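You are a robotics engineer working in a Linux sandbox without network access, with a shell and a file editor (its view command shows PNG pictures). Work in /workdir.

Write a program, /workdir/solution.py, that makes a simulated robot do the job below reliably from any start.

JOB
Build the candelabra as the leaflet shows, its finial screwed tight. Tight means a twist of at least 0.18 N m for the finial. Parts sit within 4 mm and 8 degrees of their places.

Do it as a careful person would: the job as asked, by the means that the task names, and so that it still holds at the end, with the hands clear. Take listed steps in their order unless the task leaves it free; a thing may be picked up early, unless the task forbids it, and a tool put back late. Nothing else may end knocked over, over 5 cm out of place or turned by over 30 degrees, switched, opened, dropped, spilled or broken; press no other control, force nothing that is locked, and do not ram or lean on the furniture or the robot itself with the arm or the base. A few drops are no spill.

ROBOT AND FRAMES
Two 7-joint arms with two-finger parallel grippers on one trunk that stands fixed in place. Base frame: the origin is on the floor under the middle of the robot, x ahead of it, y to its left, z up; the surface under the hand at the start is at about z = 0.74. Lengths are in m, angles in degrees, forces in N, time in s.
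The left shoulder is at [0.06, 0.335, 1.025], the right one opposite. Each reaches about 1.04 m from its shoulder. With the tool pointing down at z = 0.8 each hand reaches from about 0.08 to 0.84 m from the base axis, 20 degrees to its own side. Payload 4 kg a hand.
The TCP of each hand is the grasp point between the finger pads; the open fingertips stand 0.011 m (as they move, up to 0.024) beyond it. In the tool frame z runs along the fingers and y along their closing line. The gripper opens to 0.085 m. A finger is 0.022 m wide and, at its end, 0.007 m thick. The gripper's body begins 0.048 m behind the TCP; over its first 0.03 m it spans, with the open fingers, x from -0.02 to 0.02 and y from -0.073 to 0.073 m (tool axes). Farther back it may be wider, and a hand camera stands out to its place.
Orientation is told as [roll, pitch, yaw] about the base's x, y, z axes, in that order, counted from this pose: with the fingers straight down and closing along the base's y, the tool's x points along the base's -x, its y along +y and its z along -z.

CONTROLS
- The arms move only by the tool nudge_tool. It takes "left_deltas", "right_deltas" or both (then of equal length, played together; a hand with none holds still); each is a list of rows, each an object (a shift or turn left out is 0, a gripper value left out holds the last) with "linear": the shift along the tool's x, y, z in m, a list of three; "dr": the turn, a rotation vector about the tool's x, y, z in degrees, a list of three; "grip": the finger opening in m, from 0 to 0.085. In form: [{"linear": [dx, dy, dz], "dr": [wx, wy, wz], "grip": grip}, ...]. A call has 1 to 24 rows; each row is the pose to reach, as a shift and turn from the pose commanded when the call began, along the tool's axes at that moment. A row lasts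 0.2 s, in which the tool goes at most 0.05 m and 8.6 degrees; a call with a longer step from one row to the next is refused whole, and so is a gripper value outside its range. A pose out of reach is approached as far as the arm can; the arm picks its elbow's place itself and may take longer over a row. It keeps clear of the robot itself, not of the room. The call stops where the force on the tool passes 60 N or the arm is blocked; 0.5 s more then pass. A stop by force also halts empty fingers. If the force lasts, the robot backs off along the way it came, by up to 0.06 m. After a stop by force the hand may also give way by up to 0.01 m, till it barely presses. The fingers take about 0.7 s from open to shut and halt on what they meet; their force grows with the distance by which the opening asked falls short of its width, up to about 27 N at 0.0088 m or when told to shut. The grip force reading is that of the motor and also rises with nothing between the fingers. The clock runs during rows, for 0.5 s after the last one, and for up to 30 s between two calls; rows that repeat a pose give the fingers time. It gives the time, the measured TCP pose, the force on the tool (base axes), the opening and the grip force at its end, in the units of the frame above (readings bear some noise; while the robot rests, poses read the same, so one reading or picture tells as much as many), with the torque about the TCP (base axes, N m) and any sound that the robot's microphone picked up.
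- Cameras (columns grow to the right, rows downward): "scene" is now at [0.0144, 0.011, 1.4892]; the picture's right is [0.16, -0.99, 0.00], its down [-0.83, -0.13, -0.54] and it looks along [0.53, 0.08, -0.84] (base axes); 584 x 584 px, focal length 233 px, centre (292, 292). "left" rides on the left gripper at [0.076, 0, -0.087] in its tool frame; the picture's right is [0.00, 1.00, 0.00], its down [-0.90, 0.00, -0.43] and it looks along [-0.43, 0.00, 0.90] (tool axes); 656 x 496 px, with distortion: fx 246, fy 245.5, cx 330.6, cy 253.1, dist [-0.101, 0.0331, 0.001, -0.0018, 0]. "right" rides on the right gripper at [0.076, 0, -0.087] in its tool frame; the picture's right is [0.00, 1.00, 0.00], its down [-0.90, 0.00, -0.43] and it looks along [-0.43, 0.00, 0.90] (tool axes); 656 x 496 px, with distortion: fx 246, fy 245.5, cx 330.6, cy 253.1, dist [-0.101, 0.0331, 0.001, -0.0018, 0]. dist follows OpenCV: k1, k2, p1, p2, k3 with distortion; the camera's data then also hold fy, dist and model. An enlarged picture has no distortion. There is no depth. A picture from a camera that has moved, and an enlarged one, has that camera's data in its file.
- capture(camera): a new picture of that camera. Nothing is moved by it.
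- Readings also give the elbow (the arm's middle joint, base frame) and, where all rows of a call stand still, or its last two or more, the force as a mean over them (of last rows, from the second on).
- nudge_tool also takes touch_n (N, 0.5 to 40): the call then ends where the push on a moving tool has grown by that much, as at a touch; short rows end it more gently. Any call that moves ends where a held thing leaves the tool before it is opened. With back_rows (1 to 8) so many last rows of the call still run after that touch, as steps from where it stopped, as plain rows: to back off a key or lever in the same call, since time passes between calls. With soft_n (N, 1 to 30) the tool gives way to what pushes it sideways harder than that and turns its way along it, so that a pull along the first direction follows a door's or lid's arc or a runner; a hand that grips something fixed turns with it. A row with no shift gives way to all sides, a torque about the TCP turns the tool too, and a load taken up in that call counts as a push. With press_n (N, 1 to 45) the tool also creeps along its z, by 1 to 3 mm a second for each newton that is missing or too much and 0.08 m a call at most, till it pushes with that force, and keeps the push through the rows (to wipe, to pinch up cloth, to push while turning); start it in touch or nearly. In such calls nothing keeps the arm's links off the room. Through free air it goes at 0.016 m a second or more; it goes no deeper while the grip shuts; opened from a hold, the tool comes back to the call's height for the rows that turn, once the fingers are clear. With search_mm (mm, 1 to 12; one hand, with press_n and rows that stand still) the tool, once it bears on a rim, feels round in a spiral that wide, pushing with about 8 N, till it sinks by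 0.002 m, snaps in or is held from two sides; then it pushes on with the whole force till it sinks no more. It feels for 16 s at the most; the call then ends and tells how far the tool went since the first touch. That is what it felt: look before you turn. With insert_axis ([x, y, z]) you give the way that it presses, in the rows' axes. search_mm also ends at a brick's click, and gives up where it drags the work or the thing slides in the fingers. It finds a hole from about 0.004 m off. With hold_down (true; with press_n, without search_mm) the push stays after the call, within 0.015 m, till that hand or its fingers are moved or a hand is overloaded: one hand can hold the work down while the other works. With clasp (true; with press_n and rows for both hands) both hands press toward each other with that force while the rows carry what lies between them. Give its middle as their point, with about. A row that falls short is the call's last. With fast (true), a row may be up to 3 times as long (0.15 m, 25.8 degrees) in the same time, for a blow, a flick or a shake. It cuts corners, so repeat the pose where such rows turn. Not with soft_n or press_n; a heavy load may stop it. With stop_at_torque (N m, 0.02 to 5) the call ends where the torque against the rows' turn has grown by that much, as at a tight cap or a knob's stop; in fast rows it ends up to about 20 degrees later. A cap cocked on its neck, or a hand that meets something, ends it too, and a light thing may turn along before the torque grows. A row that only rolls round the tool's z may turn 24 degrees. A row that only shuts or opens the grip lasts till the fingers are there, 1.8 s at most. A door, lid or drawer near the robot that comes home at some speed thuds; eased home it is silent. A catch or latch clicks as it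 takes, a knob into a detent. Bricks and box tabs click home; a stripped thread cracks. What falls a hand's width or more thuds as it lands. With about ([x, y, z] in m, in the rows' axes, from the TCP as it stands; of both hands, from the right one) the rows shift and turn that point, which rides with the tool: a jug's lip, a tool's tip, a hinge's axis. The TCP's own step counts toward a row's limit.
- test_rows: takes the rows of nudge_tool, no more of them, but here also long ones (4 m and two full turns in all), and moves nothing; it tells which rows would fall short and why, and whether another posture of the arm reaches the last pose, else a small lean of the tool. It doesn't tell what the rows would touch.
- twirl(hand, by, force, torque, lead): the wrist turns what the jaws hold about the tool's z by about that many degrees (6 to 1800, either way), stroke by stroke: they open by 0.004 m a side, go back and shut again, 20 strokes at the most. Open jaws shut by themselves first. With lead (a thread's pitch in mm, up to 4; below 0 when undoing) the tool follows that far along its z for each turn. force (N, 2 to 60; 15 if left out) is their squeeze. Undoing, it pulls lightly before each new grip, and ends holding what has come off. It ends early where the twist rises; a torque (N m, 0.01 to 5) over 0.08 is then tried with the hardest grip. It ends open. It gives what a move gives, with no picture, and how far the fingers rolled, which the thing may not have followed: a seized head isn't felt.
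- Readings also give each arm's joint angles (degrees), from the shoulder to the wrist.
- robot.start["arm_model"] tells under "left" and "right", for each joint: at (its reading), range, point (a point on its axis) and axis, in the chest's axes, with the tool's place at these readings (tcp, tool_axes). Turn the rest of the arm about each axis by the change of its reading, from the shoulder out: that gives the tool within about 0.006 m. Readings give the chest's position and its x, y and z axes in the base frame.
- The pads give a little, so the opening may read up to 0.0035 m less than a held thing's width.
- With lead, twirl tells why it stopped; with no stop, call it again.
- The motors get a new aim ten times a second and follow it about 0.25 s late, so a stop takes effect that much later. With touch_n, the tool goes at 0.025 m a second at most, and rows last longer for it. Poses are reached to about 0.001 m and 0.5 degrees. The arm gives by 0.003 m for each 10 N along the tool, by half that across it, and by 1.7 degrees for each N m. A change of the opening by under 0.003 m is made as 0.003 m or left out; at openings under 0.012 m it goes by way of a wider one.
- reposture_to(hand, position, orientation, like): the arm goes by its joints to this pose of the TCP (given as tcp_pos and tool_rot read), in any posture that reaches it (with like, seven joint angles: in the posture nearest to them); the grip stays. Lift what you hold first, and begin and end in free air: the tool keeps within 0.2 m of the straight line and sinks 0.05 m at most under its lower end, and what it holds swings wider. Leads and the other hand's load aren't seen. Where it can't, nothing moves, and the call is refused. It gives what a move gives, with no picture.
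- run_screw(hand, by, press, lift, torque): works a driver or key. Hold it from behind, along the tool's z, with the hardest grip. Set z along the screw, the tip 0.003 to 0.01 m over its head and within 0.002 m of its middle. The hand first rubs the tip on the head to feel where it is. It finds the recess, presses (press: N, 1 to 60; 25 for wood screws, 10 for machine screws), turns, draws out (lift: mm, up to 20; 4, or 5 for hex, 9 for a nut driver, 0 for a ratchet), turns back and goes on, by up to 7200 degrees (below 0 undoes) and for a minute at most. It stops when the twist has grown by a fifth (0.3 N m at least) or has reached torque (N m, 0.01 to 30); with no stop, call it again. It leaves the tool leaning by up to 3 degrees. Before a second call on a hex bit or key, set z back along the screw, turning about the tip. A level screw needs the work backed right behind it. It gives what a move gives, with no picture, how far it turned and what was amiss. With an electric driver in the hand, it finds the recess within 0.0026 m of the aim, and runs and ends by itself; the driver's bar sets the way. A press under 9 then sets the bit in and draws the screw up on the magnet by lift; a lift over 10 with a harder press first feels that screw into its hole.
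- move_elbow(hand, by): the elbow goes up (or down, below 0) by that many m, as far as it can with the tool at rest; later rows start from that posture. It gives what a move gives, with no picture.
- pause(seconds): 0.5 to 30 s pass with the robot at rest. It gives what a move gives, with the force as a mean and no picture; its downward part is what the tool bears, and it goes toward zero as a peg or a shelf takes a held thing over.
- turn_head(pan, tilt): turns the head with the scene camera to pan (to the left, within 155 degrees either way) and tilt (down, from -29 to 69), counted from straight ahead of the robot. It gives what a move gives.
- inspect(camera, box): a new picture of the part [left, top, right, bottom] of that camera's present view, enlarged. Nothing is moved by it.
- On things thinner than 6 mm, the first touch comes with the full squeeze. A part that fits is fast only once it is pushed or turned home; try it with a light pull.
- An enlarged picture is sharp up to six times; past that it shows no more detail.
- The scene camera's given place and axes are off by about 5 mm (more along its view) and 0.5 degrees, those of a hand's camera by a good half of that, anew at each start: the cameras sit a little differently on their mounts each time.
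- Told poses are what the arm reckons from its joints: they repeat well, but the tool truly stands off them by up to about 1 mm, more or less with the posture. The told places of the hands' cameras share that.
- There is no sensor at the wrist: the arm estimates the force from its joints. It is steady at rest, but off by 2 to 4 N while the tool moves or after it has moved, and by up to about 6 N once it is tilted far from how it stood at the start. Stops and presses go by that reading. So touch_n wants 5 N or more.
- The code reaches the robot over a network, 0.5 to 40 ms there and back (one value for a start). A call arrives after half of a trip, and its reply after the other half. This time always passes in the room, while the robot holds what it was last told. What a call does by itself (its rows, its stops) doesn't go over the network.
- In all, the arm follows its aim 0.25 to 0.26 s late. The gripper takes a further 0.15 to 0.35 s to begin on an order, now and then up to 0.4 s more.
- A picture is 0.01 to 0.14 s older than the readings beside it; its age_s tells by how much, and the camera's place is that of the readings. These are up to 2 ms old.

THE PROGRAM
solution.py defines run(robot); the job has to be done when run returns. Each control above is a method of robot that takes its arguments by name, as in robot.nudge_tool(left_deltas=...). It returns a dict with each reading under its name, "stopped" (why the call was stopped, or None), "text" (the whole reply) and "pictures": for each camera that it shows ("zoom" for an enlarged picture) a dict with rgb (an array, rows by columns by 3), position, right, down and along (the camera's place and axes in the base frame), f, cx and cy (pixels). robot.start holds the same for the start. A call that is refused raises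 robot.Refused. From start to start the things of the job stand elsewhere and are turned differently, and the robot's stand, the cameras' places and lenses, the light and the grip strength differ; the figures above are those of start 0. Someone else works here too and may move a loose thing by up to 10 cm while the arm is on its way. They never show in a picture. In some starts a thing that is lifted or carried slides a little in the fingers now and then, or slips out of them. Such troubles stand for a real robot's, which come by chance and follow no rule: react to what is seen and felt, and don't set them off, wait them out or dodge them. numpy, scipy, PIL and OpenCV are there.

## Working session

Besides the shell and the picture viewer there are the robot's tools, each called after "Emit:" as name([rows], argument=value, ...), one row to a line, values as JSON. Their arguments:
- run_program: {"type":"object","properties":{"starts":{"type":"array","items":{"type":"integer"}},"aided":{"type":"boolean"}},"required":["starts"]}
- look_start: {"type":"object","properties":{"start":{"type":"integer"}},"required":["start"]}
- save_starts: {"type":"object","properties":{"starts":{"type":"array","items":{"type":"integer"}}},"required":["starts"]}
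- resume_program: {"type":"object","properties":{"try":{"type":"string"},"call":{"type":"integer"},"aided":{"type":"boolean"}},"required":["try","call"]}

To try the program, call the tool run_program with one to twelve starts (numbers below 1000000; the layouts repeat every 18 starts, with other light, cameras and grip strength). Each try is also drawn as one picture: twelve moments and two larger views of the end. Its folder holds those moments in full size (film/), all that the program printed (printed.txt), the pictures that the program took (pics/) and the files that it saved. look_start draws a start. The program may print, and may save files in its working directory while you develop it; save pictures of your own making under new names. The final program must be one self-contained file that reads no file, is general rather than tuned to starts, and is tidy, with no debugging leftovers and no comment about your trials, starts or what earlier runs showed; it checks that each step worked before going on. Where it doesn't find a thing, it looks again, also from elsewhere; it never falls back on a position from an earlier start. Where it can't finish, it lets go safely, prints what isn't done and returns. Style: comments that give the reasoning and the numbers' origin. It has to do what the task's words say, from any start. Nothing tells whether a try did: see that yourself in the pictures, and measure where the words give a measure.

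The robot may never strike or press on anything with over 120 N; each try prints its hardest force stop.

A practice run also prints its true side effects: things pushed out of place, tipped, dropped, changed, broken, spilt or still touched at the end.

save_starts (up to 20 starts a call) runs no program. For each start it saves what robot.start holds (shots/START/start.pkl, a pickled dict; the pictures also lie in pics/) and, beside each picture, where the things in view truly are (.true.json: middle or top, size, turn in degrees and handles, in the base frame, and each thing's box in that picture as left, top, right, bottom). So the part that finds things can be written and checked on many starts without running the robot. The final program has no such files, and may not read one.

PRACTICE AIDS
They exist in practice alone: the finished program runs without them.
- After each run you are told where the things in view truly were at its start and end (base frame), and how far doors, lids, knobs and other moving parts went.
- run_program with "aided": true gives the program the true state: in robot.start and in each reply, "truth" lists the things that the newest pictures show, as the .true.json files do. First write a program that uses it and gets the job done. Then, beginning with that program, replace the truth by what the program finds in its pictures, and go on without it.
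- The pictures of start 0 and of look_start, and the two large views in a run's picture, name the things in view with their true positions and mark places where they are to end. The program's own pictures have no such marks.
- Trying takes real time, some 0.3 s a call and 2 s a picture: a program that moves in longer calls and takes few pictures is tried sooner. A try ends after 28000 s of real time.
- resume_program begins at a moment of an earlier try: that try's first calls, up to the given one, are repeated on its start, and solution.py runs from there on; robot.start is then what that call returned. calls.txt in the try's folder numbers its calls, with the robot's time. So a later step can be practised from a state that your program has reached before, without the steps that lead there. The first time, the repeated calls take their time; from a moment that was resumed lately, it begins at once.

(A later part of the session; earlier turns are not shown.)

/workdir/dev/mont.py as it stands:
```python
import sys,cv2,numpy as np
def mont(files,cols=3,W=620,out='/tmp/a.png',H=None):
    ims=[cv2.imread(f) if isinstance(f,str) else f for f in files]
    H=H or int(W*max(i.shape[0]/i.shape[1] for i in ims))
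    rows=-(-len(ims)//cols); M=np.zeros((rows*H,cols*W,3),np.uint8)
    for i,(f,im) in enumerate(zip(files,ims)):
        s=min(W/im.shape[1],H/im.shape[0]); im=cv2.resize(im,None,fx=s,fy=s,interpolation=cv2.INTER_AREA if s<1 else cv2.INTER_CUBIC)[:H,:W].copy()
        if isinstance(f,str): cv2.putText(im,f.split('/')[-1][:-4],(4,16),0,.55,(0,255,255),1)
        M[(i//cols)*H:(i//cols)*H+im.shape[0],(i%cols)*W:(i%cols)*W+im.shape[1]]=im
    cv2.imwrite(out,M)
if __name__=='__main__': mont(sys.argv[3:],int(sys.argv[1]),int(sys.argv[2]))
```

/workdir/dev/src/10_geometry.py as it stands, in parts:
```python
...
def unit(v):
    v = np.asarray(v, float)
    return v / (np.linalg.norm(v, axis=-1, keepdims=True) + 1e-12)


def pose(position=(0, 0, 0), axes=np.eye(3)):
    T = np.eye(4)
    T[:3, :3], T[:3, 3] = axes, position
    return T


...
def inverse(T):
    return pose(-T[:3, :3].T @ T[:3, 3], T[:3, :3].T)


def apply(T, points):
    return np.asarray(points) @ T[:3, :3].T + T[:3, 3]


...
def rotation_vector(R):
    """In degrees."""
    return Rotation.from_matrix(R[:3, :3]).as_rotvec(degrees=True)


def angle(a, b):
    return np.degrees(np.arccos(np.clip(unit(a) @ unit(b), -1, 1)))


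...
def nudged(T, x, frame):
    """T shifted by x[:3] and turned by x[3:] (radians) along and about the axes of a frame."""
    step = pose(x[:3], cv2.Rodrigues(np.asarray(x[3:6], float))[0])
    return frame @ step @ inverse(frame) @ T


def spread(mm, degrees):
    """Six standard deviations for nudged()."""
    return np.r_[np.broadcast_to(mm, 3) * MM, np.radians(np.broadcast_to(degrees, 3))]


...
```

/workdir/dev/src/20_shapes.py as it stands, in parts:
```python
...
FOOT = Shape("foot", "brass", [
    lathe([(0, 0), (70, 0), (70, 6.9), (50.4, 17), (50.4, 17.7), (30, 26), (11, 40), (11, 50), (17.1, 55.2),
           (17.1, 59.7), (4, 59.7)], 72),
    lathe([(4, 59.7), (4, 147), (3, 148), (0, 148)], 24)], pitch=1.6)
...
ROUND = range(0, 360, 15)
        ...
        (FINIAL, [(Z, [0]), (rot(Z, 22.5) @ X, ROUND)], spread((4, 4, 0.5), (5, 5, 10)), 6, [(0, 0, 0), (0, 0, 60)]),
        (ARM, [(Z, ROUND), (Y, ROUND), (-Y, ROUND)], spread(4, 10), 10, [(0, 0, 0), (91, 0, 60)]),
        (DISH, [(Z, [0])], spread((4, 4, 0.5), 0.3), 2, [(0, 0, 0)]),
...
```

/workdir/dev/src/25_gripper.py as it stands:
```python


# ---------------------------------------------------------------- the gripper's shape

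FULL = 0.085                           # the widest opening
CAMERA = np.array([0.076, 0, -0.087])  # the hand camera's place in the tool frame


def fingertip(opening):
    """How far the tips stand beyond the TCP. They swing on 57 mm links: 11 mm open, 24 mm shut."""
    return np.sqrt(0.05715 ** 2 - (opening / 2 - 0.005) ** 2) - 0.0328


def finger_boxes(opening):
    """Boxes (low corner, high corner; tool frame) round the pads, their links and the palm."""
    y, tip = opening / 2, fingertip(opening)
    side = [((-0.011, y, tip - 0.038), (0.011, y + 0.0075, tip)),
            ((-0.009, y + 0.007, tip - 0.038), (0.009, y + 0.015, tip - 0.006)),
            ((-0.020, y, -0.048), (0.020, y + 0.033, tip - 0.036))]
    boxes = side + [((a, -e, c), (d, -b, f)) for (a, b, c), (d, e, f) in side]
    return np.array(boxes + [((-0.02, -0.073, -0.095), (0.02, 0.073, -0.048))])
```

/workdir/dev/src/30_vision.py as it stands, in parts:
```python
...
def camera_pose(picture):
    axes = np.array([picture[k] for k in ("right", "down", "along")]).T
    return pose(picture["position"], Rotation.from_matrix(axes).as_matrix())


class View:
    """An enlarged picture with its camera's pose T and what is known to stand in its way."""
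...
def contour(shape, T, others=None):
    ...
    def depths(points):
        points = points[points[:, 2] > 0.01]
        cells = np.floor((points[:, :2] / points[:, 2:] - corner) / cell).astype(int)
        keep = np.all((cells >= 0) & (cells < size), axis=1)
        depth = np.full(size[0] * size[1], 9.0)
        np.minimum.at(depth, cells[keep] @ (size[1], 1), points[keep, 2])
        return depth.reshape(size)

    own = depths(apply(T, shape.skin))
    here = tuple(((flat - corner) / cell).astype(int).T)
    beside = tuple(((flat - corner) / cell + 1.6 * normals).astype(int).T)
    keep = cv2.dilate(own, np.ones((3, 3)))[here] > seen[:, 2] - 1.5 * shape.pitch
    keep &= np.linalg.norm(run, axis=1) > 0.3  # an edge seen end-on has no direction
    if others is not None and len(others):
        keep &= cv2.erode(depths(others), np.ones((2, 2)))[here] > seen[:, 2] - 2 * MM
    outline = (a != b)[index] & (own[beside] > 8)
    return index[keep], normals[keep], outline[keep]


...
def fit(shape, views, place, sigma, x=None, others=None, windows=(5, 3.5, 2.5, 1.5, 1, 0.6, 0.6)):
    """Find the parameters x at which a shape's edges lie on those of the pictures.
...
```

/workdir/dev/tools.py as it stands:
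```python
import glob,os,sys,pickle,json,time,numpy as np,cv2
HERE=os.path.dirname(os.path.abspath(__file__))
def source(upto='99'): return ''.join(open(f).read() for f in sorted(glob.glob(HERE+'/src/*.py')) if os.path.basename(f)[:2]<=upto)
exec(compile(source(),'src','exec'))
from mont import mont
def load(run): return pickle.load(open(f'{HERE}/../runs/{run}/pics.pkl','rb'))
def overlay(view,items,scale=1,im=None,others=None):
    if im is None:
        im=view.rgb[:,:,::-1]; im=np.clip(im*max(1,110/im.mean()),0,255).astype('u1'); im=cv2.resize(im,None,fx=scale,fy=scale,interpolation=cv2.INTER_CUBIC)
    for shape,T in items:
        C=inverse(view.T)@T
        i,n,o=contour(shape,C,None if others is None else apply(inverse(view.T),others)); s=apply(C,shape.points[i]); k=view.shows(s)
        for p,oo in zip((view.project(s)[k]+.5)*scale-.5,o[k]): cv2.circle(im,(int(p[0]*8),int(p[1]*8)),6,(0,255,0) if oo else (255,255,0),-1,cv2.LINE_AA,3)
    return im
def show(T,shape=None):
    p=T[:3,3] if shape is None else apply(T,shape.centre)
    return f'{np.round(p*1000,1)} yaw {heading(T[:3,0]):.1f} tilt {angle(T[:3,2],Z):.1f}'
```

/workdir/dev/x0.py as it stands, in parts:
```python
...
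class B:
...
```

```bash
cd /workdir/dev; python3 - <<'E'
s=open('src/25_gripper.py').read()
a=s.index('def finger_boxes')
s=s[:a]+'''def finger_boxes(opening):
    """Boxes (low corner, high corner; tool frame) round the pads, their links and the palm."""
    y, tip = opening / 2, fingertip(opening)
    side = [((-0.011, y, tip - 0.038), (0.011, y + 0.0075, tip)),
            ((-0.009, y + 0.007, tip - 0.038), (0.009, y + 0.015, tip - 0.006)),
            ((-0.020, y - 0.001, tip - 0.052), (0.020, y + 0.034, tip - 0.036)),
            ((-0.020, 0.75 * y, -0.048), (0.020, y / 2 + 0.054, tip - 0.052))]
    boxes = side + [((a, -e, c), (d, -b, f)) for (a, b, c), (d, e, f) in side]
    return np.array(boxes + [((-0.02, -0.073, -0.1), (0.02, 0.073, -0.048))])


def hand_boxes(opening):
    """The same with the camera, the fittings and the wrist, as the other hand's camera sees them."""
    rest = np.array([((38, -16, -128), (99, 16, -83)), ((-57, -20, -121), (-29, 20, -82)),
                     ((-38, -38, -240), (38, 38, -100)), ((30, -56, -166), (79, 56, -140)),
                     ((-50, -50, -355), (50, 50, -240))]) * MM
    return np.r_[finger_boxes(opening), rest]


def gap(boxes, T, points, most=0.03):
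    """How far boxes at a pose stay from points, up to `most`; below 0 if they hold any."""
    local = apply(inverse(T), points)
    local = local[np.all((local > boxes[:, 0].min(0) - most) & (local < boxes[:, 1].max(0) + most), axis=1)]
    for low, high in boxes:
        most = np.maximum(low - local, local - high).max(1).min(initial=most)
    return most


def headroom(boxes, T):
    """How far boxes at a pose stay above the table."""
    return np.minimum(boxes[:, 0] * T[2, :3], boxes[:, 1] * T[2, :3]).sum(1).min() + T[2, 3] - TABLE
'''
open('src/25_gripper.py','w').write(s)

s=open('src/30_vision.py').read()
s=s.replace('''        keep &= cv2.erode(depths(others), np.ones((2, 2)))[here] > seen[:, 2] - 2 * MM
''','''        # The nearer a thing stands to the camera, the wider apart its points fall.
        spacing = 1 + int(np.clip(1.8 * MM / np.percentile(others[:, 2], 2) / cell, 1, 5))
        keep &= cv2.erode(depths(others), np.ones((spacing, spacing)))[here] > seen[:, 2] - 3 * MM
''')
open('src/30_vision.py','w').write(s)
s=open('src/20_shapes.py').read()
s=s.replace("[(Z, ROUND), (Y, ROUND), (-Y, ROUND)]","[(rot(X, lean) @ Z, ROUND) for lean in (0, -22, 22, -85, 85)]")
open('src/20_shapes.py','w').write(s)
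E
cat > src/50_hand.py <<'E'


# ---------------------------------------------------------------- moving a hand

class Trouble(Exception):
    """A step didn't go as planned; the state of the work has to be looked at anew."""


def between(A, B, share):
    turned = Rotation.from_rotvec(share * rotation_vector(A[:3, :3].T @ B[:3, :3]), degrees=True)
    return pose(A[:3, 3] + share * (B[:3, 3] - A[:3, 3]), A[:3, :3] @ turned.as_matrix())


def apart(A, B):
    """The distance and the angle between two poses."""
    return np.linalg.norm(A[:3, 3] - B[:3, 3]), np.linalg.norm(rotation_vector(A[:3, :3].T @ B[:3, :3]))


def steps(path, metres, degrees):
    """Evenly spaced poses along a path, without its first one."""
    lengths = [max(np.divide(apart(A, B), (metres, degrees))) for A, B in zip(path, path[1:])]
    marks = np.r_[0, np.cumsum(lengths)]
    places = np.interp(np.linspace(0, marks[-1], max(2, 1 + int(np.ceil(marks[-1]))))[1:], marks, range(len(path)))
    legs = np.minimum(places.astype(int), len(path) - 2)
    return [between(path[i], path[i + 1], place - i) for i, place in zip(legs, places)]


class Hand:
    """One arm with its gripper and camera."""

    # The links, from the robot's arm model: upper arm, forearm, wrist to TCP.
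    UPPER, FORE, WRIST = 0.4208, 0.3144, 0.3095
    NEAREST, FARTHEST = 0.27, 0.718  # shoulder to wrist, with the elbow bent by 140 and 25 degrees

    def __init__(self, robot, readings, side):
        self.robot, self.readings, self.side = robot, readings, side
        self.sign = 1 if side == "left" else -1
        self.shoulder = np.array([0.06, 0.335 * self.sign, 1.025])
        # High at its own side, the arm is out of the head camera's view of the table.
        self.park = self.compose(np.array([0.33, 0.66 * self.sign, 1.2]), -Z, 0)
        self.correction = np.eye(4)
        self.lens = robot.capture(camera=side)["pictures"][side]
        self.mount = inverse(self.tool) @ camera_pose(self.lens)
        self.held = self.hold = None  # the thing in the fingers and its pose in the tool frame

    @property
    def tool(self):
        angles = Rotation.from_euler("xyz", self.readings[self.side + "_tool_rot"], degrees=True)
        return pose(self.readings[self.side + "_tcp_pos"], angles.as_matrix() @ DOWN)

    @property
    def opening(self):
        return float(np.clip(self.readings[self.side + "_gripper_width"], 0, FULL))

    def call(self, control, **arguments):
        reply = getattr(self.robot, control)(**arguments)
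        self.readings.update(reply)
        return reply

    def links(self, position, z):
        """Shoulder-to-wrist distance, elbow, wrist, and the elbow's outward direction, with the elbow up."""
        wrist = position - self.WRIST * z
        span = np.linalg.norm(wrist - self.shoulder, axis=-1, keepdims=True)
        out = (wrist - self.shoulder) / span
        lean = Z + 0.2 * self.sign * Y
        up = unit(lean - (out @ lean)[..., None] * out)
        ahead = np.minimum((span ** 2 + self.UPPER ** 2 - self.FORE ** 2) / (2 * span), self.UPPER)
        return span[..., 0], self.shoulder + ahead * out + np.sqrt(self.UPPER ** 2 - ahead ** 2) * up, wrist, up

    def roll(self, T):
        """The last joint's angle for tool poses: 0 with the camera on the side away from the elbow."""
        _, elbow, wrist, _ = self.links(T[..., :3, 3], T[..., :3, 2])
        forearm = np.einsum("...ij,...i->...j", T[..., :3, :3], wrist - elbow)
        return np.degrees(np.arctan2(forearm[..., 1], forearm[..., 0]))

    def compose(self, position, z, roll):
        """The tool pose with this position, direction and last joint's angle."""
        _, elbow, wrist, _ = self.links(position, z)
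        y = rot(z, -roll) @ unit(np.cross(z, wrist - elbow))
        return pose(position, np.c_[np.cross(y, z), y, z])

    def strain(self, T):
        """How awkward tool poses are for the arm: 0 is easy, infinite is out of its range."""
        z = T[..., :3, 2]
        span, elbow, wrist, up = self.links(T[..., :3, 3], z)
        forearm = unit(wrist - elbow)
        bend = np.degrees(np.arccos(np.clip(np.sum(forearm * z, axis=-1), -1, 1)))
        hinges = np.sum(unit(np.cross(up, forearm)) * unit(np.cross(forearm, z)), axis=-1)
        twist = np.degrees(np.arccos(np.clip(hinges, -1, 1)))
        tilt = np.degrees(np.arccos(np.clip(-z[..., 2], -1, 1)))
        # Each goes from 0 where it begins to matter to 1 at its limit. The joints end at 117 degrees
        # (bend) and 175 (roll); a straight wrist is singular.
        shares = np.clip([(span - 0.68) / (self.FARTHEST - 0.68), (0.33 - span) / (0.33 - self.NEAREST),
                          (bend - 95) / 16, (40 - bend) / 22, (twist - 55) / 35,
                          (abs(self.roll(T)) - 110) / 50, tilt / 63], 0, None)
        return np.where(shares.max(0) < 1, np.sum(shares ** 2, axis=0), np.inf)

    def within_reach(self, position, z):
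        """The position, drawn in toward the shoulder or pushed out from it if the arm needs that."""
        offset = position - self.WRIST * z - self.shoulder
        level = np.hypot(*offset[:2])
        limits = np.sqrt(np.maximum(np.array([self.NEAREST + 0.03, self.FARTHEST - 0.015]) ** 2 - offset[2] ** 2, 0.04))
        return position + (np.clip(level, *limits) - level) * unit(offset * (1, 1, 0))

    def route(self, A, B, height):
        """Poses from A to B by way of a height. The last joint turns evenly, so it stays off its stop."""
        rolls = self.roll(A), self.roll(B)
        tops = [np.r_[T[:2, 3], max(T[2, 3], height)] for T in (A, B)]
        count = 1 + int(max(np.linalg.norm(tops[1] - tops[0]) / 0.05, abs(rolls[1] - rolls[0]) / 15,
                            angle(A[:3, 2], B[:3, 2]) / 10))
        path = [A]
        for s in np.linspace(0, 1, count + 1):
            z = unit((1 - s) * A[:3, 2] + s * B[:3, 2])
            position = self.within_reach((1 - s) * tops[0] + s * tops[1], z)
            path.append(self.compose(position, z, (1 - s) * rolls[0] + s * rolls[1]))
        return path + [B]

    def rows(self, poses):
        start = inverse(self.tool)
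        return [{"linear": (start @ T)[:3, 3].tolist(), "dr": rotation_vector(start @ T).tolist()} for T in poses]

    def play(self, poses, grip=None, **options):
        """One row for each pose; returns why the robot stopped, if it did."""
        for first in range(0, len(poses), 21):  # 21 rows of 8 degrees stay under half a turn
            lead = steps([self.tool, poses[first]], 0.048, 8.4)
            rows = self.rows(lead[:4] + poses[first + 1:first + 21])
            if len(lead) > 4:
                return "the arm fell short of its way"
            if grip is not None:
                rows[0]["grip"] = float(grip)
            stopped = self.call("nudge_tool", **{self.side + "_deltas": rows}, **options)["stopped"]
            if stopped:
                return stopped
        return None

    def move(self, path, pace=0.045, grip=None, **options):
        """Follow a path through free air."""
        stopped = self.play(steps([self.tool, *path], pace, 8), grip, **options)
        distance, degrees = apart(self.tool, path[-1])
        if stopped or distance > 5 * MM or degrees > 3:
            raise Trouble(f"the {self.side} hand didn't arrive: {stopped or 'it fell short'}")

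    def set_fingers(self, opening):
        self.call("nudge_tool", **{self.side + "_deltas": [{"grip": float(opening)}]})

    def can_follow(self, path):
        """The robot's own word on a path from where the tool is."""
        metres, degrees = 0.1, 25
        while len(poses := steps([self.tool, *path], metres, degrees)) > 24:
            metres, degrees = 1.2 * metres, 1.2 * degrees
        try:
            reply = self.robot.test_rows(**{self.side + "_deltas": self.rows(poses)})
        except self.robot.Refused:
            return False
        return not reply.get(self.side + " hand would fall short")

    def look(self, points):
        """An enlarged picture that just holds some points."""
        seen = apply(inverse(self.tool @ self.mount @ self.correction), points)
        flat = np.clip(seen[:, :2] / np.maximum(seen[:, 2:], 0.02), -1.2, 1.2)
        square = np.sum(flat ** 2, axis=1, keepdims=True)
        k1, k2 = self.lens["dist"][:2]
        pixels = self.lens["f"] * flat * (1 + k1 * square + k2 * square ** 2) + (self.lens["cx"], self.lens["cy"])
        size = np.array(self.lens["rgb"].shape[1::-1])
        low = np.clip(pixels.min(0) - 12, 0, size - 60)
        high = np.clip(pixels.max(0) + 12, low + 50, size - 1)
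        picture = self.robot.inspect(camera=self.side, box=[int(v) for v in (*low, *high)])["pictures"]["zoom"]
        return View(picture, self.correction, self.tool, self.opening)
E
cat > t12.py <<'E'
from tools import *
# calibration subsets
for s,xy in {0:(0.481,0.051),5:(0.455,0.011),14:(0.567,0.099)}.items():
    P=load(f'007_start{s}')
    for h in('left','right'):
        ref=np.load(f'fix{s}_{h}_b.npy'); line=f'{s} {h}'
        for sub in (range(10),(1,4,7),(0,4,7),(0,4,6,7),(1,4,7,9)):
            vs=[View(P[f'f_{h}{i}'],np.eye(4),pose(*P[f'f_{h}{i}']['tool']),.085) for i in sub]
            def place(x): return [inverse(v.told@nudged(np.eye(4),x[:6],np.eye(4)))@pose(np.r_[xy,TABLE]+x[6:]) for v in vs]
            x,q=fit(FOOT,vs,place,np.r_[spread(4,.4),.01,.01,.0004],windows=(9,6,4,2.5,1.5,1,.6,.6))
            F=nudged(np.eye(4),x[:6],np.eye(4)); p=np.array([0,.036,.11])
            line+=f' | {np.round((apply(F,p)-apply(ref,p))*1e3,1)} {q:.2f}'
        print(line)
E
python3 t12.py
```

```text
0 left | [-0.2  0.2 -1.2] 0.59 | [ 0.   0.2 -1. ] 0.62 | [-0.1  0.4 -0.9] 0.70 | [-0.1 -0.  -0.9] 0.69 | [ 0.5  0.4 -0.9] 0.62
0 right | [ 0.1 -0.2 -0.7] 0.54 | [ 0.3  0.2 -0.8] 0.58 | [-0.2  0.3 -0.7] 0.70 | [-0.2  0.  -0.7] 0.68 | [ 0.4 -0.6  0.1] 0.60
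5 left | [-0.   0.1 -0.5] 0.63 | [-0.   0.2 -1. ] 0.68 | [ 0.   0.3 -0.6] 0.63 | [ 0.   0.5 -0.9] 0.65 | [-0.2 -0.2 -0.1] 0.65
5 right | [-0.   0.3 -1.3] 0.60 | [-0.8  0.2 -0.9] 0.68 | [-0.1  0.  -0.3] 0.69 | [ 0.1 -0.1 -0.2] 0.68 | [-0.2 -0.5  0.4] 0.64
14 left | [ 0.   0.4 -1.2] 0.60 | [ 0.7  0.1 -0.9] 0.67 | [ 0.   0.2 -1. ] 0.72 | [ 0.1 -0.2 -0.8] 0.70 | [ 0.6  0.2 -0.4] 0.65
14 right | [ 0.  -0.7  0.2] 0.60 | [-0.4  0.5 -1.6] 0.72 | [-0.2  0.3 -1.5] 0.70 | [-0.2 -0.7 -1.6] 0.65 | [-0.1 -1.1  1.9] 0.64
```

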